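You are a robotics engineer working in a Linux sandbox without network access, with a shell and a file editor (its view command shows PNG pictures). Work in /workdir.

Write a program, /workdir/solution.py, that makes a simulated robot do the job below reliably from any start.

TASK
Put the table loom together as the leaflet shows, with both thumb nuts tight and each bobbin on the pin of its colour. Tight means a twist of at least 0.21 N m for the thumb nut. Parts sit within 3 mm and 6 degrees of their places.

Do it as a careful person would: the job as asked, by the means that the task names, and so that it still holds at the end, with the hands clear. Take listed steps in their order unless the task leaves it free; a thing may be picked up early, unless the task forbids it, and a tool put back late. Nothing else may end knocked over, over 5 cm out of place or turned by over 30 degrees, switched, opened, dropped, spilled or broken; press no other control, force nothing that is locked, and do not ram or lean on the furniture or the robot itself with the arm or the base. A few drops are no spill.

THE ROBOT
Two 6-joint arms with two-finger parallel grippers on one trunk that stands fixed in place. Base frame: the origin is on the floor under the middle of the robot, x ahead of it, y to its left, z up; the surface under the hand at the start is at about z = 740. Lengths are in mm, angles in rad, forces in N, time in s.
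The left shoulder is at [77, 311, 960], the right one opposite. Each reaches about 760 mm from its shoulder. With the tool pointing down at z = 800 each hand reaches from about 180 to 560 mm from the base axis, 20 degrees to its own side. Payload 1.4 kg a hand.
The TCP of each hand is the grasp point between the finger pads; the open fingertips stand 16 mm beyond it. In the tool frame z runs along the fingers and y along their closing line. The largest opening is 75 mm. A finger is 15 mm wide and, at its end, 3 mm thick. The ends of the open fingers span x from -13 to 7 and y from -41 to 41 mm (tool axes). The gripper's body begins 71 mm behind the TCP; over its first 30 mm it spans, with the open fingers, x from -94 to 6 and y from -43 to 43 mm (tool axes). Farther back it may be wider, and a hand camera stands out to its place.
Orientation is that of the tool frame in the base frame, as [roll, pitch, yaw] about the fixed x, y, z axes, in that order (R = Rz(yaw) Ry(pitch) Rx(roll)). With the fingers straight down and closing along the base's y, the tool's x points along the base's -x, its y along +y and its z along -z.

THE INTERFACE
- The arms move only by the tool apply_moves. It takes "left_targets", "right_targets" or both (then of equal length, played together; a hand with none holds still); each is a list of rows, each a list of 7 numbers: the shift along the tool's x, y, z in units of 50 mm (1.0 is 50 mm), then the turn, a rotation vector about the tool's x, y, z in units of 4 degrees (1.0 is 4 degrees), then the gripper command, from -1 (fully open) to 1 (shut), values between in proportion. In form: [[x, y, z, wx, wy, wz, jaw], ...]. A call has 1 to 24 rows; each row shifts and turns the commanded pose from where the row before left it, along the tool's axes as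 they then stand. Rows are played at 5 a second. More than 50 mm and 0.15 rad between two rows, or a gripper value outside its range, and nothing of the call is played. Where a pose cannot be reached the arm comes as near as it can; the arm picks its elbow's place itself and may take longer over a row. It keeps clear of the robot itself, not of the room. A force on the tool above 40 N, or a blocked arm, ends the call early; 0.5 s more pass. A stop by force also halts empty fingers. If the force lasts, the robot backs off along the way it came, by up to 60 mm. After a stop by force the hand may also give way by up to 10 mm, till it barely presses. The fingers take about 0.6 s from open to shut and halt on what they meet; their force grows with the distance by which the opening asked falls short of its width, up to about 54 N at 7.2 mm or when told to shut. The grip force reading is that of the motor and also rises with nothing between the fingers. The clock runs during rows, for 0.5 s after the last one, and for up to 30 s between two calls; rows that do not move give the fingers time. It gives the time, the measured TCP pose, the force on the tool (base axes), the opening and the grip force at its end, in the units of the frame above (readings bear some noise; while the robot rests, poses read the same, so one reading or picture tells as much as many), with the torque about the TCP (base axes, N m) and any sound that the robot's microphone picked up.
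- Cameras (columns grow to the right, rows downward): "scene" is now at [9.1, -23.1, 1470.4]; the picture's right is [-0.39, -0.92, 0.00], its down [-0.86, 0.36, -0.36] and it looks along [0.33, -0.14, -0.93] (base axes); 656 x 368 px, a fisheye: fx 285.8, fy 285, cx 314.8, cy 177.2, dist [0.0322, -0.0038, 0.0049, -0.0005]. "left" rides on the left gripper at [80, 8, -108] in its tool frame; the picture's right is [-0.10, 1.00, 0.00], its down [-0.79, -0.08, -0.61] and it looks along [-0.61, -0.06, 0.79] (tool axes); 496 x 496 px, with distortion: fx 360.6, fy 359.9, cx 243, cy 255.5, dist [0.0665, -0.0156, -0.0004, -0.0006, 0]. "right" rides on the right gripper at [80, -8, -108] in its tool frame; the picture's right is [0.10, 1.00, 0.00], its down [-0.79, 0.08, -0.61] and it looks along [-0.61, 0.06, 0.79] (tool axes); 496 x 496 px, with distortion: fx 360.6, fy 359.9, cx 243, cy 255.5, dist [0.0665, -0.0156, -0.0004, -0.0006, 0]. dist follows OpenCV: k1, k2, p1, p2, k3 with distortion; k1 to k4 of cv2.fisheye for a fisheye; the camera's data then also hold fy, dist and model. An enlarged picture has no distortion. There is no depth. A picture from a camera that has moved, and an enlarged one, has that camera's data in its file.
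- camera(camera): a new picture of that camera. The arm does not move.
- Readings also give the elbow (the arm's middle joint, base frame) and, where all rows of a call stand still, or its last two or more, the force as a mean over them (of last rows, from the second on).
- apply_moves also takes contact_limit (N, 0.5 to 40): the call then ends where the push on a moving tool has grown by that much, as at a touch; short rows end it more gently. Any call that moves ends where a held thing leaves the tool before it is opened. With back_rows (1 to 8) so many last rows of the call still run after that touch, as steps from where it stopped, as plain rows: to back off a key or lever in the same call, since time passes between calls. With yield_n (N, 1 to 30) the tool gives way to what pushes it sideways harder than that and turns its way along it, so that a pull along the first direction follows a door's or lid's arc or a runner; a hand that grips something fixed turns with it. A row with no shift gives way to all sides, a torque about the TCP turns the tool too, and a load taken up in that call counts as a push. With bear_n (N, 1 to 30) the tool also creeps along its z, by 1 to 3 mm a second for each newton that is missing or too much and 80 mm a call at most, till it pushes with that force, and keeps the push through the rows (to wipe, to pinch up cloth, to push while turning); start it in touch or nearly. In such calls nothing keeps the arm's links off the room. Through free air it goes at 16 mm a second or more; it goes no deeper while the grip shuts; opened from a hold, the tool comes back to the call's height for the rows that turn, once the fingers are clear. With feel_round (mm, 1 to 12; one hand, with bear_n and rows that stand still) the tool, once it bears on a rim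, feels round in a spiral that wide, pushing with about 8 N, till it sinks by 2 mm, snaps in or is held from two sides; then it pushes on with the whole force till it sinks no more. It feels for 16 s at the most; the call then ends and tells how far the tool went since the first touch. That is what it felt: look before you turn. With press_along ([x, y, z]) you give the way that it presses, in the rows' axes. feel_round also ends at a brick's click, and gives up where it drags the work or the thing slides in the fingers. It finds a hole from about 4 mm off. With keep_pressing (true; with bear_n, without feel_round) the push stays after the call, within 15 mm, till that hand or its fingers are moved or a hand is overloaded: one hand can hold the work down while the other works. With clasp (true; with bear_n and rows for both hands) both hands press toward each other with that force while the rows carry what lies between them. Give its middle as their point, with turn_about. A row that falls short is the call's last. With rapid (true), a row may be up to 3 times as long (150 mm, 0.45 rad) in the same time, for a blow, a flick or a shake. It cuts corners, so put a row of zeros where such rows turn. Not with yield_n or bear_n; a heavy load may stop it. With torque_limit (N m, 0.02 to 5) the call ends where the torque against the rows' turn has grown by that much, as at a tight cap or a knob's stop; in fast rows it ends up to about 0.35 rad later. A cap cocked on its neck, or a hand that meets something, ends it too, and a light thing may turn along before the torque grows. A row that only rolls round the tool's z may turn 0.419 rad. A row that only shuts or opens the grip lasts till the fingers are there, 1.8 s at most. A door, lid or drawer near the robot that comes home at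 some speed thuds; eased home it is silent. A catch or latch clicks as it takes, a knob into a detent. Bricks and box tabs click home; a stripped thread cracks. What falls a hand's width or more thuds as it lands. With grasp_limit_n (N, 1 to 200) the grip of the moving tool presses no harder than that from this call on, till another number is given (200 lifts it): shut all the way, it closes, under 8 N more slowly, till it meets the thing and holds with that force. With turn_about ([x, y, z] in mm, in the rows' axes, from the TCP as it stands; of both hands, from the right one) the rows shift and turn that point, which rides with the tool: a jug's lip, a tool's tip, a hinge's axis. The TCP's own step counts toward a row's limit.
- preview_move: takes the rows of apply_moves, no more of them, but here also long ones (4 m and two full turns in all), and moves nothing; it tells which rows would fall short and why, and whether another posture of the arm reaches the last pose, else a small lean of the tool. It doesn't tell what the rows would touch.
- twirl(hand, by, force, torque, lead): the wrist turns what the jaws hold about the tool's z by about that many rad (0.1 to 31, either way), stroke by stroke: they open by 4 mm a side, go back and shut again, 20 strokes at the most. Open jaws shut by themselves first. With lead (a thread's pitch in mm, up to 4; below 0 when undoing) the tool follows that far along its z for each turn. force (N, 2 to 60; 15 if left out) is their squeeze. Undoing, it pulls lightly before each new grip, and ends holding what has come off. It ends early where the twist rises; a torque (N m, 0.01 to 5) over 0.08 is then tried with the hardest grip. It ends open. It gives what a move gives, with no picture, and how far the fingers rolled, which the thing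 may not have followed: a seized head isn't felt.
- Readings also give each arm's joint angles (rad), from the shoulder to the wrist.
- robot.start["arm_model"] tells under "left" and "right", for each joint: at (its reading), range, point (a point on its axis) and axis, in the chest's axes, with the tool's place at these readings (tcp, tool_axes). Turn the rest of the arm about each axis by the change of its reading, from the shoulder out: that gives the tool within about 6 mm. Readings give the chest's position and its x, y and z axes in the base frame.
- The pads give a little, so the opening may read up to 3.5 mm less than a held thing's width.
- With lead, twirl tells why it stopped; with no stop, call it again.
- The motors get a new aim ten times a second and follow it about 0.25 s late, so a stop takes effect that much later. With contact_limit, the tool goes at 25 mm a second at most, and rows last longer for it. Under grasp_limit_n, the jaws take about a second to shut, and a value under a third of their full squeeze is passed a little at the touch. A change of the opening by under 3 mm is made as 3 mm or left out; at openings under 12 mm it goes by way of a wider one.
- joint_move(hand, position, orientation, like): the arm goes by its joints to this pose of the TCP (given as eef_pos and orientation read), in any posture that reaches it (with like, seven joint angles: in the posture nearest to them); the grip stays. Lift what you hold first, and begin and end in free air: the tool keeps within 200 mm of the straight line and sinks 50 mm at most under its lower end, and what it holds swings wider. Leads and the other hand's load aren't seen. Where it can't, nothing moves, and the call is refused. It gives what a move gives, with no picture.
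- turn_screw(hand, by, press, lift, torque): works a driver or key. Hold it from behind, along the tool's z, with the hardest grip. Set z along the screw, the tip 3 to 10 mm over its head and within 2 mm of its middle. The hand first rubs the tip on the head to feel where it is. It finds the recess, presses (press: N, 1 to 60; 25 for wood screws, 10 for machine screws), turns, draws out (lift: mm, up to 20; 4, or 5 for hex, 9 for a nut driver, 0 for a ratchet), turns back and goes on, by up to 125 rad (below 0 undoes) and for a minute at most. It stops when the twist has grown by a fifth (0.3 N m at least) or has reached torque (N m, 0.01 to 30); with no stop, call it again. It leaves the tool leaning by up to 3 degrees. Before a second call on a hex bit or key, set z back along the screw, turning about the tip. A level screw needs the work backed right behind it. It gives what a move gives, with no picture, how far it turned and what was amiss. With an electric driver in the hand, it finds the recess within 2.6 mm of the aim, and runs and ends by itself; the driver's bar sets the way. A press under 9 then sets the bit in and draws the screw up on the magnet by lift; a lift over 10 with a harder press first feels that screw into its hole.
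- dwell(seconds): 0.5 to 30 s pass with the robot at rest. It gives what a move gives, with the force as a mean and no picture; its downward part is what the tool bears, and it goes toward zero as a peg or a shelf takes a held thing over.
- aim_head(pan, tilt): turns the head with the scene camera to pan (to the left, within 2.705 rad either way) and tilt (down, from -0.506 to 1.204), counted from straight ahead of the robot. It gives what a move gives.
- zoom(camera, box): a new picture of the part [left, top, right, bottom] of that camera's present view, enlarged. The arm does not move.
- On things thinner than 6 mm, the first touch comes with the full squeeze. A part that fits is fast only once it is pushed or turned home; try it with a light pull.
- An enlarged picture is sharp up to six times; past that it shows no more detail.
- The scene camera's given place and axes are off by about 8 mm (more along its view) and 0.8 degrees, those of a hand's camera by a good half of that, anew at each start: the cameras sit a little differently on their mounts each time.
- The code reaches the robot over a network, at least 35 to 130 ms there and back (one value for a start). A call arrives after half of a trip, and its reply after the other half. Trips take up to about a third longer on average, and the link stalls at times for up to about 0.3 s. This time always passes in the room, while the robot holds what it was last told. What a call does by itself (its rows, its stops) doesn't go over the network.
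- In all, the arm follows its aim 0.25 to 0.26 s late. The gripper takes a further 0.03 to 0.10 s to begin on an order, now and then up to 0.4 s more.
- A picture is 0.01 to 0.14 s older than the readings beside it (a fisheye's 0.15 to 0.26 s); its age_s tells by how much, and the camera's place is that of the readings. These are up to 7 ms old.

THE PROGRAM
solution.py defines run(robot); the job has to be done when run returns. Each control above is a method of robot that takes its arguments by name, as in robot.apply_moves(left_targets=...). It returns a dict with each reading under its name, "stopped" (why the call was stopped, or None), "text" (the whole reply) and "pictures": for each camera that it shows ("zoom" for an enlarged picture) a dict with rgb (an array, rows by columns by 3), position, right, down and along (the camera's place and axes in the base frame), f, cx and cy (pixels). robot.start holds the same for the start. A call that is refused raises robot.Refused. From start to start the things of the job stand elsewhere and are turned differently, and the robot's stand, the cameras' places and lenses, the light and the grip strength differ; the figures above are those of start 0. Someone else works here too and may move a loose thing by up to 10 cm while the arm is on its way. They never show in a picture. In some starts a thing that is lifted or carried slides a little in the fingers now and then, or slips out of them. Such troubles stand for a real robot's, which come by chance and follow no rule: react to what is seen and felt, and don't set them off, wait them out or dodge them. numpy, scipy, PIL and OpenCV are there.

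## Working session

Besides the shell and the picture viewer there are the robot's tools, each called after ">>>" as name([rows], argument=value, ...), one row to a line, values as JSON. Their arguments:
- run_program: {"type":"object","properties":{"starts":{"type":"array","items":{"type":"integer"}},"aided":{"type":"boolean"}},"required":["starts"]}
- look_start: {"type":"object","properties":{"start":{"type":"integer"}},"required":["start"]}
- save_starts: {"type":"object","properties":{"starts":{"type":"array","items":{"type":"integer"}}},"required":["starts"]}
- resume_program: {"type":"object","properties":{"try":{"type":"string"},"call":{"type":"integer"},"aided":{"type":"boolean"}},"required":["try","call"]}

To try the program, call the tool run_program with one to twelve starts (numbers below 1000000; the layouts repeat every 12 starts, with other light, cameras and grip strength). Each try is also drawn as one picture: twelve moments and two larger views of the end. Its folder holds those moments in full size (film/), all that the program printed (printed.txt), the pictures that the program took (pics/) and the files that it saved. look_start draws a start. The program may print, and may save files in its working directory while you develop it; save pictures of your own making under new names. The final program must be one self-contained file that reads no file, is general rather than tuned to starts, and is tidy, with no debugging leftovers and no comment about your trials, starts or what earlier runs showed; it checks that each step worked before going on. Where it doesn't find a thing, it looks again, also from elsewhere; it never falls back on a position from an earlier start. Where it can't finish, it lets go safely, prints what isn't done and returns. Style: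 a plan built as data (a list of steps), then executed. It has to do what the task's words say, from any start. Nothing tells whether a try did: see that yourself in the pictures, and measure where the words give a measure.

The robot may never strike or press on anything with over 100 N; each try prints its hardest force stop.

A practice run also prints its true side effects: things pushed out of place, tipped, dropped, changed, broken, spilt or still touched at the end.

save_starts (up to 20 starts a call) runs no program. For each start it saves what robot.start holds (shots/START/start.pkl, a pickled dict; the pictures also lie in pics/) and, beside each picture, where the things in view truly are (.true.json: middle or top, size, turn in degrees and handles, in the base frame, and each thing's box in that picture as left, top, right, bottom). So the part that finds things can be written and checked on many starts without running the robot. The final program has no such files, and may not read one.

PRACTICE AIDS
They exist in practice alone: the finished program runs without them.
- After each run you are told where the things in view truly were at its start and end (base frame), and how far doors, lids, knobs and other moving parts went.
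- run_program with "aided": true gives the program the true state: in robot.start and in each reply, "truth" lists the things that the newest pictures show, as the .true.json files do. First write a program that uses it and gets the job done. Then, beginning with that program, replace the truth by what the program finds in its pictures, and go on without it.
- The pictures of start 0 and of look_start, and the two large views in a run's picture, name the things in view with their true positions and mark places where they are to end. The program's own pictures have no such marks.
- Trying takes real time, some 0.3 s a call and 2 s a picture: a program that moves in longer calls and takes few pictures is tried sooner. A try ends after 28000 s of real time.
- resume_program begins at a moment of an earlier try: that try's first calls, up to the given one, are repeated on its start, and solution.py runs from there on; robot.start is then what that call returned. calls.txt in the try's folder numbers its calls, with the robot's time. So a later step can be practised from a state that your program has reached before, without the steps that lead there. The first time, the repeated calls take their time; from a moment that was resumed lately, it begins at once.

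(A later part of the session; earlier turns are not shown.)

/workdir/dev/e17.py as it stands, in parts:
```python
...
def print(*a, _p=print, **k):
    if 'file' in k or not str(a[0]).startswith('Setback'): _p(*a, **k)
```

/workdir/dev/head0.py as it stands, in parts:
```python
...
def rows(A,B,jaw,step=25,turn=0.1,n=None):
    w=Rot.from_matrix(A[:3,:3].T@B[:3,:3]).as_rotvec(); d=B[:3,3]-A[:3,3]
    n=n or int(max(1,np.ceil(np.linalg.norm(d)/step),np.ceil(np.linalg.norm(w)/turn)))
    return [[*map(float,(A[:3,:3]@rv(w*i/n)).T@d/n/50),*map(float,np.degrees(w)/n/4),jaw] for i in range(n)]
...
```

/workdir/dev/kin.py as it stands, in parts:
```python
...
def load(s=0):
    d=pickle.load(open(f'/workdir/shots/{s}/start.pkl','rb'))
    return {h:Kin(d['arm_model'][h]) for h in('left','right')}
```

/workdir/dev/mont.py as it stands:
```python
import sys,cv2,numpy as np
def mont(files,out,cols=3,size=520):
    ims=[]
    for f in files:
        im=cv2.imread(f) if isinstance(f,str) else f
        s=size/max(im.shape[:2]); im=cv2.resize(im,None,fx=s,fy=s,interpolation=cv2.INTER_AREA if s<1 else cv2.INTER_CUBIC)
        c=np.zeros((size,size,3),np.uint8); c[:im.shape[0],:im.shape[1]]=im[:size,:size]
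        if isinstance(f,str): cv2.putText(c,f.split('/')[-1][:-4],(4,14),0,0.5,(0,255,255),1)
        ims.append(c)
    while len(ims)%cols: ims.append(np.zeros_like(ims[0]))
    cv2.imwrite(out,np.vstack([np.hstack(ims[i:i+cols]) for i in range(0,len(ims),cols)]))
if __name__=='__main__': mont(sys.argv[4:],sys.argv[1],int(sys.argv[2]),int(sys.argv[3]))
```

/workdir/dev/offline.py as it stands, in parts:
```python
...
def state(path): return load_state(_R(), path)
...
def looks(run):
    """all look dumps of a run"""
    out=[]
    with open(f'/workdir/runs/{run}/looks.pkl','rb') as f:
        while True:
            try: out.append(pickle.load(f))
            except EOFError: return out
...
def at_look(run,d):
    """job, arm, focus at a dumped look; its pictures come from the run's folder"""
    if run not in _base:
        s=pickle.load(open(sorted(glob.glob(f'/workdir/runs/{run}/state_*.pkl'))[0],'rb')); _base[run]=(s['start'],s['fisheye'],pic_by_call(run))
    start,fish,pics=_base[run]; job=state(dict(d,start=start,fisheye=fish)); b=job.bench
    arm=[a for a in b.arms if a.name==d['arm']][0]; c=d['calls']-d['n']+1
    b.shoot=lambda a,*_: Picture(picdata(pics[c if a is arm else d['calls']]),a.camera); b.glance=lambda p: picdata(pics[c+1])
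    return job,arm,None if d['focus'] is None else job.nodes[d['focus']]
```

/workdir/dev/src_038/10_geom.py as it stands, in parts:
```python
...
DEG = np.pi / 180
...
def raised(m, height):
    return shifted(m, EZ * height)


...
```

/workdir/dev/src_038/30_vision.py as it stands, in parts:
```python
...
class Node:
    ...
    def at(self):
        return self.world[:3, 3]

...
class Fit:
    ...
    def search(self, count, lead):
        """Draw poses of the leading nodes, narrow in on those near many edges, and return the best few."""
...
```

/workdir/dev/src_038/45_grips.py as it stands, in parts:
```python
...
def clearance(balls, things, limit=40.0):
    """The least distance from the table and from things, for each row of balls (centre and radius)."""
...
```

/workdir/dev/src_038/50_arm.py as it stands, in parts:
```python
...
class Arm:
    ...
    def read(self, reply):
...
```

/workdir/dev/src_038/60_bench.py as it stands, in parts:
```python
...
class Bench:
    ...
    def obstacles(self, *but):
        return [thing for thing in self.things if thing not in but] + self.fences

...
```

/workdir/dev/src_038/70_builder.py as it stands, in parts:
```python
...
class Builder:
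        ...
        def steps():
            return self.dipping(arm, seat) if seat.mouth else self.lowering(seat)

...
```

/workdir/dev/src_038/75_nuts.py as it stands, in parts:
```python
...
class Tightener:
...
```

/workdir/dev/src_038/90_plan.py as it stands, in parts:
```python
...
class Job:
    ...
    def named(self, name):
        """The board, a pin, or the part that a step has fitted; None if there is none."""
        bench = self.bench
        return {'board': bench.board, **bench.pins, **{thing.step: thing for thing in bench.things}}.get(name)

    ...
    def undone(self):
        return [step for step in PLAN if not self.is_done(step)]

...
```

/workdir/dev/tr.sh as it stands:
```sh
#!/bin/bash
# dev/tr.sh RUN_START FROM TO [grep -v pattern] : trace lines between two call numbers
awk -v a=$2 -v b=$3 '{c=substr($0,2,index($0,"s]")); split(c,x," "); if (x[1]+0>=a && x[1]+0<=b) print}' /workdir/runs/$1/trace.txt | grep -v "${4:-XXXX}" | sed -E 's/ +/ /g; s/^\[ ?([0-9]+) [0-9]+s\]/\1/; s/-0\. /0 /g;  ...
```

```bash
cd /workdir && dev/tr.sh 032_start70 590 655 'zzzz' 190 | cut -c1-190 | head -90
```

```text
591 p147 look left hand [-0.2 0.4 0.4 0 0 0 ] rest [ 0.9 1939.1] nut [ 0 -0.2 -0.5 0 0 0 ] [ 0.9 86 ] grades 0.60 0.87
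591 nut at 1.80 truth-est [-0.2 -0.4 0.5] tilt 0
592 lag [-1.6 -0.5 -0.7 -0.1 0.2 -0.3] bias [ 1.2 1.5 6.2 0.2 -0.1 -0.2] trail [ 1 -1 1 -1 1 1.]
593 lag [-0.2 0.6 -1.3 0.2 0 0.1] bias [ 0.4 1.3 5.8 0.1 0 -0.4] trail [ 1 -1 1 -1 1 1.]
594 lag [ 2.1 0.3 1.3 0.1 -0.2 -0.1] bias [ 0.3 1.6 5.1 0.2 0 -0.3] trail [ 1 -1 1 -1 1 1.]
595 lag [-0.4 0.4 0.4 0 0.1 0.1] bias [ 1.4 1.7 5.8 0.3 -0.1 -0.3] trail [ 1 -1 1 -1 1 1.]
598 p148 look left hand [-0.1 -0.1 -0.3 0 0 0 ] rest [ 0.9 1933.3] nut [-0.1 0 -0.4 0 0 0 ] [ 1 79.] grades 0.64 0.90
598 nut at 1.44 truth-est [ 0.2 0.8 -0.2] tilt 0
599 lag [-1 -0.2 -0.1 0 0.1 0 ] bias [ 1.2 1.9 6 0.3 0 -0.3] trail [ 1 -1 1 -1 1 1.]
600 lag [-1 0.4 0.9 -0.3 -0.1 -0.2] bias [ 0.7 1.8 5.9 0.3 0 -0.3] trail [ 1 -1 1 -1 1 1.]
601 lag [ 0.1 0.6 1.9 0 0 -0.1] bias [ 0.2 2 6.4 0.1 -0.1 -0.4] trail [ 1 -1 1 -1 1 1.]
602 lag [0 -0.3 -0.6 -0.1 0.3 0.2] bias [ 0.2 2.3 7.3 0.1 0 -0.4] trail [ 1 -1 1 -1 1 1.]
605 p149 look left hand [0 0 -0.2 0 0 0 ] rest [ 0.9 1930.2] nut [0 -0.1 -0.4 0 0 0 ] [ 0.9 79 ] grades 0.65 0.86
605 nut at 0.99 truth-est [ 0.2 -0.3 0.3] tilt 0
606 lag [ 0.6 -1.2 0.6 0.1 -0.3 -0.2] bias [ 0.2 2.1 7 0.1 0.1 -0.4] trail [ 1 -1 1 -1 1 1.]
607 lag [ 0.1 -0.3 -0.8 0.1 0.1 -0.2] bias [ 0.5 1.5 7.3 0.1 0 -0.5] trail [ 1 -1 1 -1 1 1.]
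610 p150 look left hand [-0.1 0.1 0.2 0 0 0 ] rest [ 0.9 1936.7] nut [-0.1 0 -0.3 0 0 0 ] [ 0.9 80 ] grades 0.67 0.88
610 nut at 0.67 truth-est [ 0.2 -0.3 0.6] tilt 0
611 lag [ 0.2 -0.7 1.6 -0.1 -0.1 0.1] bias [ 0.5 1.4 6.9 0.2 0 -0.6] trail [ 1 -1 1 -1 1 1.]
612 lag [ 2.9 3.8 3.3 0.1 -0.6 1.1] bias [ 0.6 1 7.7 0.1 0 -0.5] trail [ 1 -1 1 -1 1 1.]
612 stroke lagged
616 lag [ 0 0.7 0.9 0.3 -0.2 -0.2] bias [ 0.6 1 7.7 0.1 0 -0.5] trail [-1 1 -0.6 -1 1 -1 ]
617 p151 look left hand [-0.7 -1 -0.3 -0.1 0 -0.1] rest [ 0.9 192.4] nut [ 0.1 0.1 -0.1 0 0 0 ] [ 1 63.] grades 0.77 0.98
618 lag [-1 0 -2 -0.1 0.2 0.3] bias [ 0.7 1.7 8.6 0.5 -0.2 -0.7] trail [-0.9 1 -1 -1 1 -1 ]
619 p152 look left hand [-0.2 -0.1 0.1 0 0 0 ] rest [ 0.8 190.4] nut [ 0.1 0 -0.1 0 0 0 ] [ 1 50.] grades 0.58 0.92 !roller 0.28/18
619 at grip, off [ 1 0.6 2.2 0.1 -0.2 -0.2]
620 lag [-0.3 0.8 -2.2 0 0.3 -0.1] bias [ 0.1 1.7 7.4 0.4 -0.1 -0.5] trail [-1 1 -1 -1 1 -1.]
621 p153 look left hand [-0.1 -0.3 -0.3 0 0 0 ] rest [ 0.8 192 ] nut [ 0 -0.1 -0.1 0 0 0 ] [ 1 48.] grades 0.59 0.93
621 at grip, off [ 0.4 -1.2 1.9 0 -0.3 0.1]
624 p154 look left hand [ 0 0.1 -0.1 0 0 0 ] rest [ 0.9 1941.4] nut [-0.1 0 0.1 0 0 0 ] [ 0.8 76 ] grades 0.65 0.79
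624 nut at 0.50 truth-est [-0.3 0 -0.3] tilt 0
625 lag [ 1.3 -0.6 1.3 -0.1 0 0 ] bias [-0.1 2.2 6.1 0.4 0.2 -0.5] trail [ 1 -1 1 -1 1 1.]
626 lag [ 0 -0.6 2.6 -0.3 0 0.1] bias [ 0.5 1.9 6.7 0.3 0.1 -0.6] trail [ 1 -1 1 -1 1 1.]
629 p155 look left hand [ 0.1 0.6 0.2 0 0 0 ] rest [ 0.9 1947.7] nut [0 0.1 -0.2 0 0 0 ] [ 0.9 81 ] grades 0.75 0.87
629 nut at 0.28 truth-est [-1.1 0.7 0 ] tilt 0
631 twist 0.05 w 27.7
632 twist 0.05 w 27.7
633 twist 0.04 w 27.7
634 lag [-1.6 -1.2 -1.3 -0.1 -0.3 -0.1] bias [ 0.5 1.7 8 0.2 0.1 -0.5] trail [ 1 -1 1 -1 1 1.]
635 lag [ 0.8 -0.2 1.4 0.1 -0.1 0 ] bias [-0.3 1.1 7.4 0.1 0 -0.5] trail [ 1 -1 1 -1 1 1.]
636 lag [-0.2 0.9 1 -0.1 0.1 0 ] bias [ 0.1 1 8 0.2 -0.1 -0.5] trail [ 1 -1 1 -1 1 1.]
639 p156 look left hand [-0.3 0.4 0.2 0 0 0 ] rest [ 0.9 1945.5] nut [ 0 0 -0.4 0 0 0 ] [ 0.9 70 ] grades 0.69 0.83
639 nut at -0.12 truth-est [-0.8 0.5 0.4] tilt 0
641 twist 0.07 w 27.4
642 twist 0.05 w 27.4
643 twist 0.04 w 27.4
644 lag [ 0.7 -0.1 0.3 0.1 -0.1 -0.1] bias [ 0 1.4 8.5 0.2 0 -0.5] trail [ 1 -1 1 -1 1 1.]
645 lag [ 2.2 2 4.1 0.1 -0.7 0.8] bias [ 0.4 1.4 8.7 0.2 -0.1 -0.5] trail [ 1 -1 1 -1 1 1.]
645 stroke lagged
649 lag [ 1 1.4 0.5 0 -0.1 0 ] bias [ 0.4 1.4 8.7 0.2 -0.1 -0.5] trail [-1 1 -0.6 -1 1 -1 ]
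650 p157 look left hand [-0.3 -0.5 0 0 0 0 ] rest [ 0.9 195.2] nut [-0.1 -0.1 -0.1 0 0 0 ] [ 1 57.] grades 0.72 0.95 !heddle 0.23/19
651 lag [ -5 1 -15.7 1.1 2.9 -0.1] bias [ 1.4 2.8 9.2 0.2 -0.2 -0.5] trail [-0.9 1 -1 -1 1 -1 ]
651 SETBACK something is in the way
654 drift [ 4.5 5.3 10.7 0.2 0.2 -0.7] bias [ 1.4 2.8 9.2 0.2 -0.2 -0.5]
```

```bash
cd /workdir && dev/tr.sh 032_start66 535 575 'zzzz' 170 | tail -22; echo; dev/tr.sh 032_start63 570 596 'zzzz' 170 | tail -12; ls runs/032_start70/ov | sed -n '150,160p'; sed -n 1,64p dev/hooks.py | cut -c1-220
```

```text
549 nut at 3.19 truth-est [0.4 0.3 0.5] tilt 0
550 lag [-0.1 -0.1 -1.5 0.1 0.1 0.1] bias [ 0 -1.3 3.5 0.1 0 0.1] trail [ 1 -1 1 -1 1 1.]
551 lag [ 0.4 0.4 0.8 -0.2 -0.3 0.1] bias [0 -1.4 2.7 0.1 0 0.2] trail [ 1 -1 1 -1 1 1.]
552 lag [ 0 0.1 0.2 0.2 -0.1 0 ] bias [ 0.2 -1.2 3.1 0 -0.1 0.2] trail [ 1 -1 1 -1 1 1.]
553 lag [ 0.6 -0.5 0 0 0.1 -0.4] bias [ 0.2 -1.2 3.2 0.1 -0.1 0.2] trail [ 1 -1 1 -1 1 1.]
556 p131 look left hand [-0.5 -1 -0.8 0 0 0 ] rest [ 0.9 2105.2] nut [ 0.1 0.1 -0.4 0 0 0 ] [ 0.9 87 ] grades 0.79 0.80
556 nut at 2.78 truth-est [-0.1 0.1 -0.1] tilt 0
557 lag [-0.7 0.8 -0.4 0.1 0 0 ] bias [ 0.5 -1.4 3.2 0.1 -0.1 0 ] trail [ 1 -1 1 -1 1 1.]
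558 lag [-0.1 -0.6 0.2 -0.1 -0.1 0.1] bias [ 0.1 -1 3 0.1 -0.1 0 ] trail [ 1 -1 1 -1 1 1.]
559 lag [ 0.9 0.4 -0.7 0.1 0.3 0 ] bias [ 0.1 -1.3 3.1 0 -0.1 0 ] trail [ 1 -1 1 -1 1 1.]
560 lag [ 0.2 0.4 0.3 -0.1 -0.5 0 ] bias [ 0.5 -1.1 2.8 0.1 0 0.1] trail [ 1 -1 1 -1 1 1.]
563 p132 look left hand [ 0.5 0.4 0.1 0 0 0 ] rest [ 0.9 2116.6] nut [-0.2 -0.3 -0.5 0 0 0 ] [ 0.9 78 ] grades 0.52 0.87
563 nut at 2.30 truth-est [-0.1 -0.1 0.4] tilt 0
564 lag [-0.6 0.2 0.4 0.2 0.1 0.2] bias [ 0.6 -0.9 2.9 0.1 -0.2 0 ] trail [ 1 -1 1 -1 1 1.]
565 lag [ 0.5 -0.2 1.5 -0.1 0.1 0 ] bias [ 0.3 -0.9 3.2 0.2 -0.2 0.1] trail [ 1 -1 1 -1 1 1.]
566 lag [ 4.5 2.2 4.2 0.2 -1.1 0.7] bias [ 0.5 -1 3.9 0.1 -0.2 0.1] trail [ 1 -1 1 -1 1 1.]
566 stroke lagged
570 lag [0 0.5 0.3 -0.1 -0.3 0.1] bias [ 0.5 -1 3.9 0.1 -0.2 0.1] trail [-0.9 1 1 -1 1 -1 ]
571 p133 look left hand [0.2 0.9 0.1 0 0 0 ] rest [ 0.8 236.9] nut [ 0.2 0 -0.7 0 0 0 ] [ 0.9 73 ] grades 0.58 0.78 !heddle 0.29/37
572 lag [ -5 2.2 -16.5 0.8 3.2 0 ] bias [ 0.5 -0.4 4.2 0 -0.5 0.2] trail [-0.9 1 1 -1 1 -1 ]
572 SETBACK something is in the way
575 drift [ 0.2 -1 4.1 0.1 -0.3 0 ] bias [ 0.5 -0.4 4.2 0 -0.5 0.2]

581 lag [ 0.6 0.1 0.8 -0.2 -0.2 0 ] bias [-2.2 -0.1 1.7 -0.2 -0.2 0.2] trail [ 1 -1 1 -1 1 1.]
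582 lag [-1.3 0.5 0.7 -0.1 0.2 0 ] bias [-1.9 0 2.1 -0.3 -0.3 0.2] trail [ 1 -1 1 -1 1 1.]
583 lag [-0.1 -0.7 0 0.1 -0.1 -0.1] bias [-2.6 0.2 2.5 -0.4 -0.2 0.2] trail [ 1 -1 1 -1 1 1.]
586 p139 look left hand [0 0.2 0.4 0 0 0 ] rest [ 0.9 2063.8] nut [0 0 -0.5 0 0 0 ] [ 0.9 84 ] grades 0.74 0.90
586 nut at 2.90 truth-est [ 0.5 0.6 -0.4] tilt 0
587 lag [ 0.5 -0.1 1.6 -0.1 -0.3 0.2] bias [-2.6 -0.2 2.5 -0.4 -0.3 0.2] trail [ 1 -1 1 -1 1 1.]
588 lag [ 3.6 1.7 1.7 0.2 -0.6 0.6] bias [-2.4 -0.2 3.3 -0.4 -0.4 0.3] trail [ 1 -1 1 -1 1 1.]
588 stroke lagged
592 lag [-1.5 0.8 -0.7 -0.1 0.1 0.1] bias [-2.4 -0.2 3.3 -0.4 -0.4 0.3] trail [-1 1 1 -1 1 -1.]
593 p140 look left hand [ 0.1 0.1 -0.1 0 0 0 ] rest [ 0.8 221.1] nut [ 0.2 0.1 -0.5 0 0 0 ] [ 0.8 68 ] grades 0.61 0.76
594 lag [ -3.8 1.2 -15.5 0.7 2.7 -0.1] bias [-3.9 0.5 2.6 -0.5 -0.3 0.3] trail [-1 1 1 -1 1 -1.]
594 SETBACK something is in the way
p084.jpg
p085.jpg
p086.jpg
p087.jpg
p088.jpg
p089.jpg
p090.jpg
p0901.jpg
p0902.jpg
p091.jpg
p0911.jpg


# ======================= DEV =======================
import os, pickle, time
np.set_printoptions(precision=1, suppress=True, linewidth=220)
_T = {'f': None, 'n': 0, 'calls': 0, 't0': time.time(), 'rt': 0.0, 'clock': 0}
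def heading(m): return np.arctan2(m[1, 0], m[0, 0])
def lean_of(m): return np.arccos(np.clip(m[2, 2], -1, 1))
def dg(g): return np.r_[g[:3], np.asarray(g[3:6]) / DEG]
def log(*a):
    if _T['f'] is None: _T['f'] = open('trace.txt', 'w', buffering=1)
    print(f"[{_T['calls']:3d} {time.time() - _T['t0']:4.0f}s]", *a, file=_T['f'])
def show(fit, text):
    _T['n'] += 1
    log(f"  p{_T['n']:03d}", text)
    os.makedirs('ov', exist_ok=True)
    for k, pic in enumerate(fit.pictures):
        s = 1.5 if pic.size[0] < 1000 else 1
        im = cv2.resize(pic.rgb[..., ::-1], None, fx=s, fy=s, interpolation=cv2.INTER_CUBIC)
        for p in fit.probes:
            if p.picture is pic:
                for (u, v), m in zip((p.pixels() + .5) * s - .5, p.miss):
                    cv2.circle(im, (int(round(u * 8)), int(round(v * 8))), 8, (0, 255, 0) if abs(m) < 1 else (255, 0, 255), -1, cv2.LINE_AA, 3)
        cv2.imwrite(f"ov/p{_T['n']:03d}{'' if k == 0 else k}.jpg", im, [1, 88])
class Rec:
    def __init__(s, robot): s.r = robot; s.start = robot.start; s.Refused = robot.Refused; s.log = [('start', {}, robot.start)]; s.last = robot.start; s.keep = False
    def __getattr__(s, n):
        def f(**k):
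            t = time.time(); r = getattr(s.r, n)(**k); _T['calls'] += 1; _T['rt'] += time.time() - t; s.last = r
            if s.keep: s.log.append((n, k, r))
            for line in r.get('text', '').split('\n'):
                if 'sound' in line.lower() or 'heard' in line.lower(): log('  HEARD', line[:200])
            return r
        return f
def save_state(job, name='state'):
    pickle.dump(state_of(job.bench)[0], open(f"{name}_{_T['calls']}.pkl", 'wb')); log('saved', name, _T['calls'])
def dump_look(b, arm, focus, doubts, watched, arms):
    d, idx = state_of(b); d.update(fisheye=None, start=None, arm=arm.name, focus=idx(focus), doubts=doubts, watched=watched, n=1 + watched + len(arms) - 1, pic=_T['n'] + 1, truth=b.robot.last.get('truth'))
    with open('looks.pkl', 'ab') as f: pickle.dump(d, f)
def state_of(b):
    nodes = b.things + b.lost + b.fences + list(b.pins.values()); i = 0
    while i < len(nodes):
        if isinstance(nodes[i].parent, Thing) and nodes[i].parent not in nodes: nodes.append(nodes[i].parent)
        i += 1
    idx = lambda n: None if n is None else nodes.index(n) if n in nodes else n.name
    d = dict(v=2, calls=_T['calls'], fisheye=b.fisheye, neck=b.neck.local, head=b.head.local, headcov=b.head.cov, start=b.robot.start0 if 'start0' in b.robot.__dict__ else b.robot.start,
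             nodes=[dict({k: v for k, v in t.__dict__.items() if k != 'shape'}, parent=idx(t.parent)) for t in nodes],
             things=list(map(idx, b.things)), lost=list(map(idx, b.lost)), fences=list(map(idx, b.fences)), pins={k: idx(v) for k, v in b.pins.items()}, board=idx(b.board),
             arms=[dict(state=a.calibration.state, cov=a.calibration.cov, cam=a.camera.local, held=idx(a.held), sense=a.calibration.sense, hand=a.hand.local, fingers=[f.local for f in a.fingers], limbs=[f.local for f in 
                        rest={k: v for k, v in a.__dict__.items() if isinstance(v, (np.ndarray, float, int))}) for a in b.arms])
    return d, idx
def load_state(robot, path):
    d = pickle.load(open(path, 'rb')) if isinstance(path, str) else path; robot.start = robot.start0 = d['start']; job = Job(robot); b = job.bench; _T['calls'] = d['calls']
    b.fisheye = d['fisheye']; b.neck.local = d.get('neck', np.eye(4)); b.head.local, b.head.cov = d['head'], d.get('headcov', spread(8, .8)); job.nodes = nodes = []
    node = lambda i: None if i is None else nodes[i] if isinstance(i, int) else [a.hand for a in b.arms if a.name == i][0]
    if 'v' in d:
        for t in d['nodes']: n = Thing(t['name'], t['local']); n.__dict__.update(t); n.checked = t.get('checked', t.get('tight')); nodes.append(n)
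        for n in nodes: n.parent = node(n.parent)
        b.things, b.lost, b.fences = (list(map(node, d[k])) for k in ('things', 'lost', 'fences')); b.pins = {k: node(v) for k, v in d['pins'].items()}; b.board = node(d['board'])
    for a, s in zip(b.arms, d['arms']):
        a.calibration.state, a.camera.local, a.held, a.hand.local = s['state'], s['cam'], node(s['held']), s['hand']; a.__dict__.update(s['rest']); a.calibration.sense = s['sense']
        if 'v' in d: a.calibration.cov = s['cov']
        if len(s['state']) == 36: a.calibration.state = np.delete(s['state'], [9, 10, 11]); a.calibration.cov = np.delete(np.delete(s['cov'], [9, 10, 11], 0), [9, 10, 11], 1) if 'v' in d else a.calibration.first_cov
        for f, m in zip(a.fingers + a.limbs, s['fingers'] + s['limbs']): f.local = m
```

```bash
cd /workdir && python3 dev/mont.py /tmp/m.png 3 520 runs/032_start70/ov/p151.jpg runs/032_start70/ov/p157.jpg runs/032_start66/ov/p133.jpg runs/032_start70/ov/p152.jpg runs/032_start70/ov/p1561.jpg runs/032_start70/ov/p1562.jpg && cat > /tmp/b.py <<'EOF'
exec(open('/workdir/dev/offline.py').read())
def log(*a): pass
for run,pics in (('032_start70',(151,152,157)),('032_start66',(133,)),('032_start63',(140,))):
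    for d in looks(run):
        if d['pic'] in pics:
            job,arm,nut=at_look(run,d); b=job.bench
            hed=[t for t in b.things if t.name=='heddle'][0]
            print(run,d['pic'],'width',arm.width,'opening',arm.opening,'hand-nut',arm.hand.at-nut.at,'heddle-nut',hed.at-nut.at,[ (t['name'],t['centre']) for t in d['truth'] if 'heddle' in t['name'] or ('nut' in t['name'] and t['centre'][1]>hed.at[1])])
            g=arm.goal
            for h in (20,16,12,8,4,0):
                balls=arm.balls(raised(g,h)[None],arm.width)[2]
                print('  h',h,{t.name:round(float(clearance(balls,[t])[0]),1) for t in b.things if clearance(balls,[t])[0]<9})
EOF
python3 /tmp/b.py
```

```text
032_start70 151 width 40.3 opening 40.4 hand-nut [-8.67  6.59 40.64] heddle-nut [  0.11 -74.92 -97.12] [('slatted heddle', [611.0, -21.0, 807.0]), ('thumb nut', [611.0, 54.0, 852.0])]Traceback (most recent call last):
  File "/tmp/b.py", line 11, in <module>
    balls=arm.balls(raised(g,h)[None],arm.width)[2]
                    ~~~~~~^^^^^
  File "/workdir/src/10_geom.py", line 89, in raised
    return shifted(m, EZ * height)
  File "/workdir/src/10_geom.py", line 85, in shifted
    return pose(m[:3, 3] + shift, m[:3, :3])
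                ~^^^^^^^
TypeError: 'NoneType' object is not subscriptable
```

View /tmp/m.png

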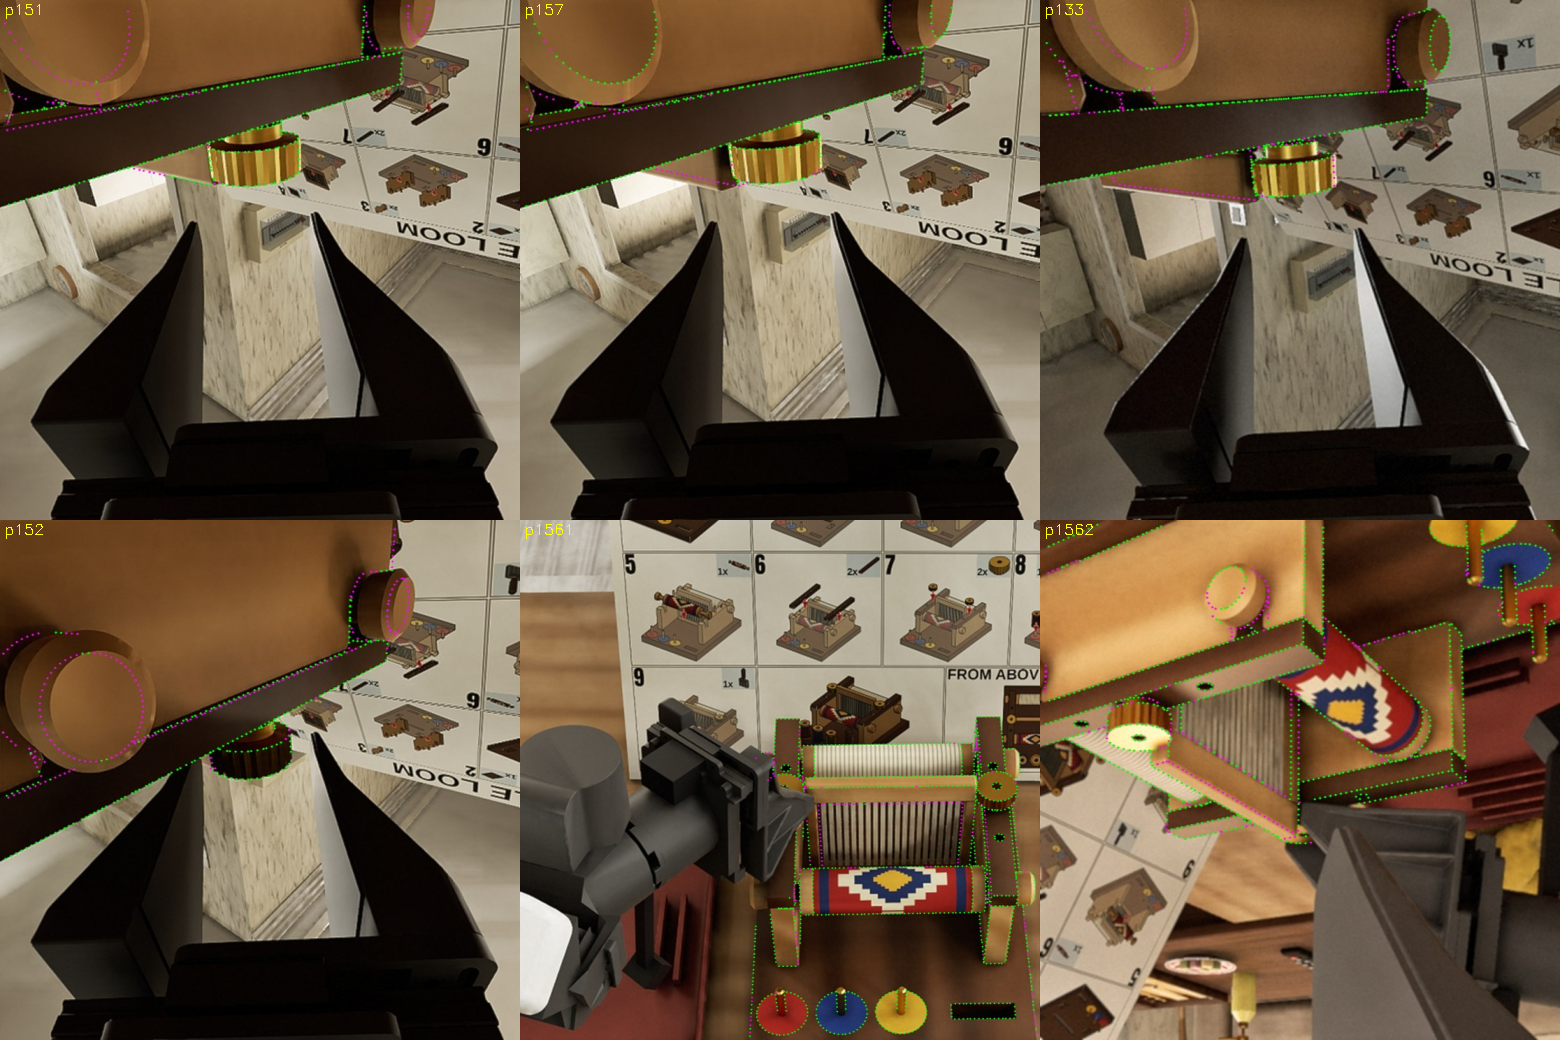

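```bash
cd /workdir && cat > /tmp/b.py <<'EOF'
exec(open('/workdir/dev/offline.py').read())
out=[]
def log(*a): out.append(' '.join(map(str,a)))
for run in sys.argv[1:]:
    seen=set()
    for f in sorted(glob.glob(f'/workdir/runs/{run}/state_*.pkl'),key=lambda p:int(p.split('_')[-1][:-4])):
        job=state(f); steps=job.undone(); b=job.bench
        if not steps or 'tighten' not in steps[0] or steps[0]['tighten'] in seen: continue
        seen.add(steps[0]['tighten']); nut=job.named(steps[0]['tighten']); t=time.time(); T=Tightener(job.builder,nut); t=time.time()-t
        hed=[t for t in b.things if t.name=='heddle']; arm=T.arm
        bs=np.arange(T.first,T.last-1e-3,-5*DEG); tools=np.array([T.at(x,T.SEATED)@T.grip for x in bs])
        c=lambda w,things: ' '.join(f'{x:.1f}' for x in clearance(arm.balls(tools,w)[2],things))
        print(run,steps[0]['tighten'],out[-1][9:].replace('  ',' '),f'{t:.0f}s'); print('    shut',c(T.width,hed),'| open',c(T.width+12,hed),'| rest',c(T.width+12,b.obstacles(nut,*hed))[:12])
EOF
python3 /tmp/b.py 034_start72 034_start75 034_start76 034_start77 034_start78 034_start82
```

```text
034_start72 right nut 8.0 right 11 [ 606. -157. 865.] lean 68 az 80 tiltY 0 spare 39 room 0.40 -> [ 599. -152. 865.] lean 68 az 30 tiltY 0 spare 174 room 0.91 [-6. 0. 15.] 1s
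    shut 8.7 8.0 7.2 6.3 5.3 4.3 3.2 2.0 1.1 0.7 -0.5 | open 14.6 13.8 12.8 11.7 10.5 9.2 7.7 6.2 4.6 2.9 1.2 | rest 3.3 3.3 3.3 
034_start72 left nut 8.4 left 11 [600. 11. 863.] lean 82 az -40 tiltY 0 spare 142 room 0.57 -> [609. 15. 863.] lean 82 az -90 tiltY -0 spare 29 room 0.22 [-6. 0. 15.] 1s
    shut 0.4 1.7 2.8 3.9 4.9 5.9 6.8 7.5 8.2 8.8 9.5 | open 4.3 5.9 7.4 8.8 10.1 11.3 12.4 13.3 14.1 14.8 15.1 | rest 5.5 5.4 5.5 
034_start75 right nut 8.8 right 12 [609. -57. 865.] lean 67 az 85 tiltY -0 spare 23 room 0.43 -> [600. -52. 865.] lean 67 az 30 tiltY -0 spare 142 room 1.00 [-6. 0. 15.] 1s
    shut 9.1 8.5 7.8 7.0 6.1 5.1 4.0 2.9 1.9 1.4 0.7 -0.8 | open 14.9 14.4 13.6 12.6 11.5 10.3 8.9 7.5 6.0 4.3 2.7 0.9 | rest 3.4 3.4 3.5 
034_start75 left nut 7.6 left 10 [601. 112. 864.] lean 75 az -40 tiltY -0 spare 170 room 0.70 -> [609. 116. 864.] lean 75 az -85 tiltY -0 spare 34 room 0.26 [-6. 0. 15.] 1s
    shut 0.5 1.7 2.9 4.0 5.1 6.0 6.9 7.7 8.4 9.1 | open 4.3 6.0 7.5 8.9 10.2 11.5 12.6 13.5 14.3 15.0 | rest 5.3 4.4 4.4 
034_start76 right nut 8.8 right 12 [ 606. -208. 865.] lean 67 az 80 tiltY -0 spare 23 room 0.37 -> [ 598. -201. 865.] lean 68 az 25 tiltY -0 spare 186 room 0.79 [-6. 0. 15.] 1s
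    shut 9.0 8.3 7.5 6.6 5.6 4.6 3.5 2.4 1.9 1.3 -0.2 -1.3 | open 14.9 14.1 13.1 12.0 10.8 9.5 8.1 6.5 4.9 3.3 1.5 -0.2 | rest 3.4 3.3 3.3 
034_start76 left nut 8.4 left 11 [601. -39. 864.] lean 82 az -40 tiltY 0 spare 125 room 0.64 -> [609. -35. 864.] lean 82 az -90 tiltY -0 spare 25 room 0.30 [-6. 0. 15.] 1s
    shut 0.4 1.6 2.8 3.9 4.9 5.9 6.7 7.5 8.2 8.8 9.2 | open 4.3 5.9 7.4 8.8 10.1 11.3 12.4 13.3 14.1 14.8 15.1 | rest 5.2 5.2 5.3 
034_start77 right nut 7.8 right 11 [ 606. -207. 866.] lean 60 az 75 tiltY -0 spare 35 room 0.53 -> [ 599. -201. 866.] lean 60 az 25 tiltY -0 spare 161 room 1.18 [-6. 0. 15.] 1s
    shut 7.8 7.0 6.1 5.2 4.1 3.0 2.2 1.7 0.9 -0.6 -1.6 | open 13.6 12.6 11.6 10.4 9.0 7.6 6.1 4.5 2.9 1.1 -0.6 | rest 2.5 2.5 2.5 
034_start77 left nut 8.6 left 12 [601. -39. 863.] lean 90 az -35 tiltY -0 spare 134 room 0.38 -> [610. -34. 863.] lean 90 az -90 tiltY -0 spare 33 room 0.27 [-6. 0. 15.] 1s
    shut 0.6 1.8 3.0 4.1 5.2 6.2 7.1 7.2 7.2 7.2 7.2 7.2 | open 3.9 5.6 7.2 7.2 7.2 7.2 7.2 7.2 7.2 7.2 7.2 7.2 | rest 2.1 2.2 3.6 
034_start78 right nut 8.1 right 11 [607. -57. 864.] lean 67 az 80 tiltY -0 spare 41 room 0.49 -> [599. -52. 864.] lean 67 az 30 tiltY -0 spare 139 room 1.00 [-6. 0. 15.] 1s
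    shut 8.2 7.5 6.7 5.8 4.9 3.8 2.7 1.9 1.4 0.5 -1.0 | open 14.1 13.3 12.4 11.3 10.1 8.7 7.3 5.8 4.2 2.5 0.7 | rest 3.3 3.3 3.2 
034_start78 left nut 6.9 left 9 [602. 112. 864.] lean 75 az -45 tiltY -0 spare 162 room 0.80 -> [609. 115. 864.] lean 75 az -85 tiltY -0 spare 33 room 0.27 [-6. 0. 15.] 1s
    shut 1.4 2.6 3.7 4.8 5.7 6.6 7.5 8.2 8.8 | open 5.6 7.2 8.6 9.9 11.2 12.3 13.2 14.1 14.8 | rest 4.1 4.1 4.1 
034_start82 right nut 8.8 right 12 [ 608. -106. 865.] lean 67 az 85 tiltY -0 spare 23 room 0.40 -> [ 599. -100. 865.] lean 67 az 30 tiltY -0 spare 162 room 0.88 [-6. 0. 15.] 1s
    shut 9.1 8.1 7.3 6.5 5.6 4.6 3.6 2.5 1.9 1.4 0.3 -1.2 | open 14.6 14.0 13.1 12.2 11.1 9.8 8.5 7.1 5.5 3.9 2.2 0.5 | rest 3.4 3.4 3.4 
034_start82 left nut 7.7 left 10 [600. 63. 864.] lean 83 az -40 tiltY -0 spare 169 room 0.50 -> [608. 67. 864.] lean 83 az -85 tiltY -0 spare 61 room 0.23 [-6. 0. 15.] 1s
    shut 0.7 1.7 2.8 3.9 5.0 5.9 6.8 7.6 8.3 8.9 | open 4.3 5.9 7.4 8.8 10.2 11.3 12.4 13.4 14.2 14.8 | rest 5.4 5.4 5.4 
```

```bash
cd /workdir && cat > /tmp/c.py <<'EOF'
import pickle,sys,re
run=sys.argv[1]; rows=[]
with open(f'/workdir/runs/{run}/looks.pkl','rb') as f:
    while True:
        try: d=pickle.load(f)
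        except EOFError: break
        tr=d['truth'] or []
        s=sorted([t for t in tr if 'loom side' in t['name']],key=lambda t:t['centre'][1]); h=[t for t in tr if 'heddle' in t['name']]
        rows.append((d['calls'],[(t['centre'][:2],t['yaw']) for t in s],[(t['centre'],t['tilt']) for t in h]))
tr={}
for l in open(f'/workdir/runs/{run}/trace.txt'):
    m=re.match(r'\[\s*(\d+)\s+\d+s\]\s+(.*)',l)
    if m and re.search('STEP|lagged|SETBACK|twist 0.[2-9]',m[2]): tr.setdefault(int(m[1]),[]).append(m[2][:40])
last=None
for c in range(int(sys.argv[2]),int(sys.argv[3])):
    for r in rows:
        if r[0]==c and r[1:]!=last: print(*r); last=r[1:]
    if c in tr: print(c,tr[c])
EOF
python3 /tmp/c.py 034_start77 480 760 | cut -c1-150
```

```text
483 [([610.0, -195.0], -90.0), ([609.0, -45.0], -90.0)] [([609.0, -120.0, 807.0], 0)]
488 [([610.0, -195.0], -90.0), ([609.0, -45.0], -90.0)] [([610.0, -120.0, 807.0], 0)]
493 [([610.0, -195.0], -90.0), ([609.0, -45.0], -90.0)] [([609.0, -120.0, 807.0], 0)]
503 [([609.0, -195.0], -90.0), ([609.0, -45.0], -90.0)] [([610.0, -120.0, 807.0], 0)]
505 ['twist 0.24 w 27.2']
506 ['twist 0.32 w 27.2']
507 ['twist 0.27 w 27.2']
508 ['twist 0.43 w 27.2']
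520 [([610.0, -195.0], -90.0), ([609.0, -45.0], -90.0)] [([610.0, -120.0, 807.0], 0)]
521 ['STEP fit the left nut']
542 [([610.0, -195.0], -90.0), ([609.0, -45.0], -90.0)] [([608.0, -120.0, 807.0], 2)]
547 [([610.0, -195.0], -90.0), ([609.0, -45.0], -90.0)] [([610.0, -120.0, 807.0], 0)]
558 ['STEP tighten the left nut']
570 [([610.0, -195.0], -90.0), ([610.0, -45.0], -90.0)] [([610.0, -121.0, 807.0], 0)]
571 ['stroke lagged']
576 [([610.0, -195.0], -90.0), ([610.0, -45.0], -90.0)] [([606.0, -121.0, 807.0], 4)]
580 [([610.0, -195.0], -90.0), ([610.0, -45.0], -90.0)] [([610.0, -121.0, 807.0], 0)]
595 [([610.0, -195.0], -90.0), ([610.0, -46.0], -90.0)] [([610.0, -121.0, 807.0], 0)]
609 [([611.0, -196.0], -90.0), ([612.0, -46.0], -90.0)] [([611.0, -120.0, 807.0], 0)]
616 [([611.0, -196.0], -90.0), ([612.0, -46.0], -90.0)] [([611.0, -121.0, 807.0], 0)]
623 [([611.0, -196.0], -91.0), ([613.0, -46.0], -91.0)] [([611.0, -121.0, 807.0], 0)]
626 ['stroke lagged']
631 [([611.0, -196.0], -91.0), ([612.0, -46.0], -91.0)] [([608.0, -122.0, 808.0], 4)]
633 [([611.0, -196.0], -91.0), ([612.0, -46.0], -91.0)] [([611.0, -121.0, 807.0], 0)]
646 [([611.0, -196.0], -91.0), ([613.0, -46.0], -91.0)] [([611.0, -121.0, 807.0], 0)]
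650 ['stroke lagged']
655 [([611.0, -196.0], -91.0), ([613.0, -46.0], -91.0)] [([612.0, -121.0, 807.0], 0)]
661 ['stroke lagged']
666 [([611.0, -196.0], -91.0), ([613.0, -47.0], -91.0)] [([612.0, -122.0, 807.0], 0)]
682 [([611.0, -196.0], -91.0), ([614.0, -47.0], -91.0)] [([612.0, -121.0, 807.0], 0)]
692 [([611.0, -196.0], -91.0), ([613.0, -47.0], -91.0)] [([612.0, -122.0, 807.0], 0)]
702 [([611.0, -196.0], -91.0), ([614.0, -46.0], -91.0)] [([612.0, -121.0, 807.0], 0)]
704 ['twist 0.21 w 27.0']
705 ['twist 0.31 w 27.0']
706 ['twist 0.32 w 27.0']
707 ['twist 0.44 w 27.0']
720 ['STEP centre the heddle']
733 ['STEP fit the yellow bobbin']
```

```bash
cd /workdir && ls dev; tail -n +69 dev/hooks.py | cut -c1-200; for f in dev/e1[456].py; do echo "-- $f"; head -c 900 $f; done; grep -n "saved" runs/034_start77/trace.txt | sed -n '9,12p'; sed -n '555,560p' runs/034_start77/calls.txt
```

```text
__pycache__
calib1.py
e1.py
e10.py
e11.py
e12.py
e13.py
e14.py
e15.py
e16.py
e17.py
e2.py
e3.py
e4.py
e5.py
e6.py
e7.py
e8.py
e9.py
final_035.py
final_038.py
head0.py
hooks.py
kin.py
lib.py
mont.py
offline.py
shapefit.py
src_031
src_032
src_034
src_034b
src_035
src_038
stat.py
step.sh
sub.py
sum.py
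tr.sh
_run = globals().get('run')
def run(robot):
    import traceback
    _T.update(f=None, n=0, calls=0, t0=time.time(), rt=0.0)
    R = Rec(robot)
    try: (globals().get('experiment') or _run)(R)
    except Exception: log(traceback.format_exc()); print('CRASH', traceback.format_exc().split(chr(10))[-2][:150])
    finally:
        log('end; robot time', round(_T['rt']), 'cpu', round(time.process_time()), 'clock', R.last.get('clock'))
        if R.keep: pickle.dump(R.log, open('log.pkl', 'wb'))
def truth_of(b, part):
    """truth minus estimate, of the part's middle"""
    ts = [t for t in b.robot.last.get('truth') or [] if part.name in t['name']]
    if not ts: return ''
    t = min(ts, key=lambda t: np.linalg.norm(np.array(t['centre']) - part.middle))
    bo = [np.array(x['centre']) - b.board.middle for x in b.robot.last.get('truth') if 'board' in x['name']]
    return f"truth-est {np.array(t['centre']) - part.middle - (bo[0] if bo else 0)}{'' if bo else '*'} tilt {t.get('tilt')}"
-- dev/e14.py
Centrer.NEAR_ENOUGH = 0.9
-- dev/e15.py
def experiment(R):
    b = Bench(R); rng = np.random.default_rng(1); out = []
    for arm in b.arms:
        n = 0
        while n < 450:
            p = np.array([rng.uniform(130, 400), arm.side * rng.uniform(-260, 330), rng.uniform(750, 1050)])
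            az = rng.uniform(-np.pi, np.pi); lean = rng.uniform(0, 85) * DEG
            r = rot(np.array([-np.sin(az), np.cos(az), 0]) * -lean) @ DOWN @ rot(EZ * rng.uniform(-np.pi, np.pi))
            T = pose(p, r); q, spare, balls = arm.link.inverse(T[None])
            if spare[0] < 7 or arm.link.room(q)[0] < 0.07: continue
            bs = arm.balls(T[None], 40.)[2][0]
            near = (np.hypot(bs[:, 0], bs[:, 1]) - bs[:, 3]).min()
            if near > 260: continue
            a = arm.q; path = [arm.link.forward(x)[0] for x in np.linspace(a, q[0], 9)[1:]]
            last = arm.reading; rows = []
            for m in path:
           -- dev/e16.py
PLAN.insert(11, PLAN.pop())
Centrer.PLAYS['roller'] = Centrer.PLAYS['roller'][:3] + (1.1,) + Centrer.PLAYS['roller'][4:]
282:[403 1814s] saved state 403
381:[521 2591s] saved state 521
408:[558 2725s] saved state 558
549:[720 3716s] saved state 720
555 842.0 s zoom
556 842.1 s zoom
557 843.1 s zoom
558 843.4 s zoom
559 850.7 s apply_moves
560 852.7 s apply_moves
```

```bash
cd /workdir && cat dev/step.sh; grep -l load_state dev/e*.py; tail -n 25 dev/e11.py | cut -c1-200; sed -n 20,100p src/40_kinematics.py | grep -n "def palm_balls" -A22; grep -n "def finger_points" -B1 -A14 src/40_kinematics.py; grep -n "def finger_shape" -A22 src/40_kinematics.py
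```

```text
#!/bin/bash
# dev/step.sh RUN_START "step words" N_CALLS [grep -v] [width]: trace from the first begin of a step
a=$(grep "STEP.*$2" /workdir/runs/$1/trace.txt | head -1 | sed -E 's/\[ *([0-9]+).*/\1/'); /workdir/dev/tr.sh $1 $a $((a+$3)) "calib\|survey\|saved\|${4:-XXXX}" ${5:-175}
dev/e2.py
dev/e6.py
dev/e7.py
dev/e8.py
_tighten = Tightener.tighten
def _safe(self):
    import traceback
    try: _tighten(self)
    except (Setback, self.bench.robot.Refused): raise
    except Exception: log(traceback.format_exc()); self.nut.checked = True
Tightener.tighten = _safe
Job.TRIES = 5
def print(*a, _p=print, **k):
    if 'file' in k or not str(a[0]).startswith('Setback'): _p(*a, **k)
36:def palm_balls(side):
37-    """Balls (centre and radius) that cover the gripper's body, the camera and its stalk."""
38-    balls = [(x, y, -76, 12) for x in np.linspace(-84, -4, 6) for y in np.linspace(-46, 46, 7)
39-             if x in (-84, -4) or abs(y) == 46 or y == 0]
40-    balls += [(-44, 0, z, 31) for z in (-110, -135, -160, -185)]
41-    balls += [(x, side * 8 * (x + 44) / 134, -120, 7) for x in range(-10, 80, 9)]
42-    balls += [(88, side * 8, -118, 19)]
43-    return np.array(balls, float)
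44-
45-
46-class Linkage:
47-    """One arm as its motors read it: a turret, three joints in one plane, a sideways wrist and a roll."""
48-
49-    def __init__(self, model, chest):
50-        self.rest = np.array(model['at'])[JOINTS]
51-        self.limits = np.array(model['range'])[JOINTS]
52-        self.points = apply(chest, np.array(model['point'])[JOINTS])
53-        self.axes = unit(np.array(model['axis'])[JOINTS] @ chest[:3, :3].T)
54-        self.tool = chest @ pose(model['tcp'], Rotation.from_matrix(np.array(model['tool_axes']).T).as_matrix())
55-        p, a = self.points, self.axes
56-        wrist = p[4] + a[4] * ((p[5] - p[4]) @ a[4])
57-        self.wrist = apply(inv(self.tool), wrist)
58-        out = unit(np.cross(a[1], EZ))
43-
44:def finger_points():
45-    """Points on the surface of the finger on the +y side, with its pad in the plane y = 0."""
46-    points = []
47-    for z, far, inner, outer in ((FINGER_TIP, -6, 0, 2.6), (10, -10.5, 0, 3.6), (4, -15.5, 0, 4.7), (-3, -21.5, 0, 5.9),
48-                                 (-11, -28, 0.5, 7.4), (-20, -36, 1, 11), (-29, -43, 1.5, 15), (-38, -54, 2, 18.5),
49-                                 (-47, -72, 2.5, 22), (-54, -94, 3, 24), (-63, -94, 3, 25)):
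50-        for x in np.linspace(far, FINGER_EDGE, 2 + int((FINGER_EDGE - far) // (7 if z > -30 else 12))):
51-            points += [(x, inner, z), (x, outer, z)]
52-    return np.array(points)
53-
54-
55-def palm_balls(side):
56-    """Balls (centre and radius) that cover the gripper's body, the camera and its stalk."""
57-    balls = [(x, y, -76, 12) for x in np.linspace(-84, -4, 6) for y in np.linspace(-46, 46, 7)
58-             if x in (-84, -4) or abs(y) == 46 or y == 0]
12:def finger_shape(side):
13-    """A finger, with its pad in the plane y = 0."""
14-    s = Shape()
15-    end, tip, knee, heel = ((FINGER_EDGE, side * y, z) for y, z in ((0, 15.5), (2.6, 15.5), (7.4, -11.2), (21.5, -45)))
16-    pad = [(-5.9, 0, 15.5), (-27.2, side * 0.5, -10), (-42.3, side * 1.5, -28)]
17-    s.line(tip, knee, EX, dark=-side * EY)
18-    s.line(knee, heel, EX, dark=-side * EY)
19-    s.line(end, tip, EX, dark=-EZ, weight=3, trim=0.7)
20-    s.line(end, pad[0], -side * EY, dark=-EZ)
21-    s.line(pad[0], pad[1], -side * EY, dark=EX, weight=0.5)
22-    s.line(pad[1], pad[2], -side * EY, dark=EX, weight=0.5)
23-    waist = (FINGER_EDGE, side * 0.6, -11.2)
24-    s.solid([end, tip, knee, waist, *pad[:2], (-5.9, side * 2.6, 15.5), (-27.2, side * 5, -10)])
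25-    s.solid([knee, heel, waist, *pad[1:], (-42.3, side * 10, -28),
26-             *itertools.product((FINGER_EDGE, -60), (side * 3, side * 25), (-62,))])
27-    return s.finish()
28-
29-
30-def palm_shape():
31-    s = Shape()
32-    s.block((-94, 6), (-46, 46), (-88, -64))
33-    s.block((0, 12), (-60, 60), (-88, -57))
34-    s.lathe((-44, 0, 0), EZ, [(-200, 30), (-88, 30)], bare=(0,))
```

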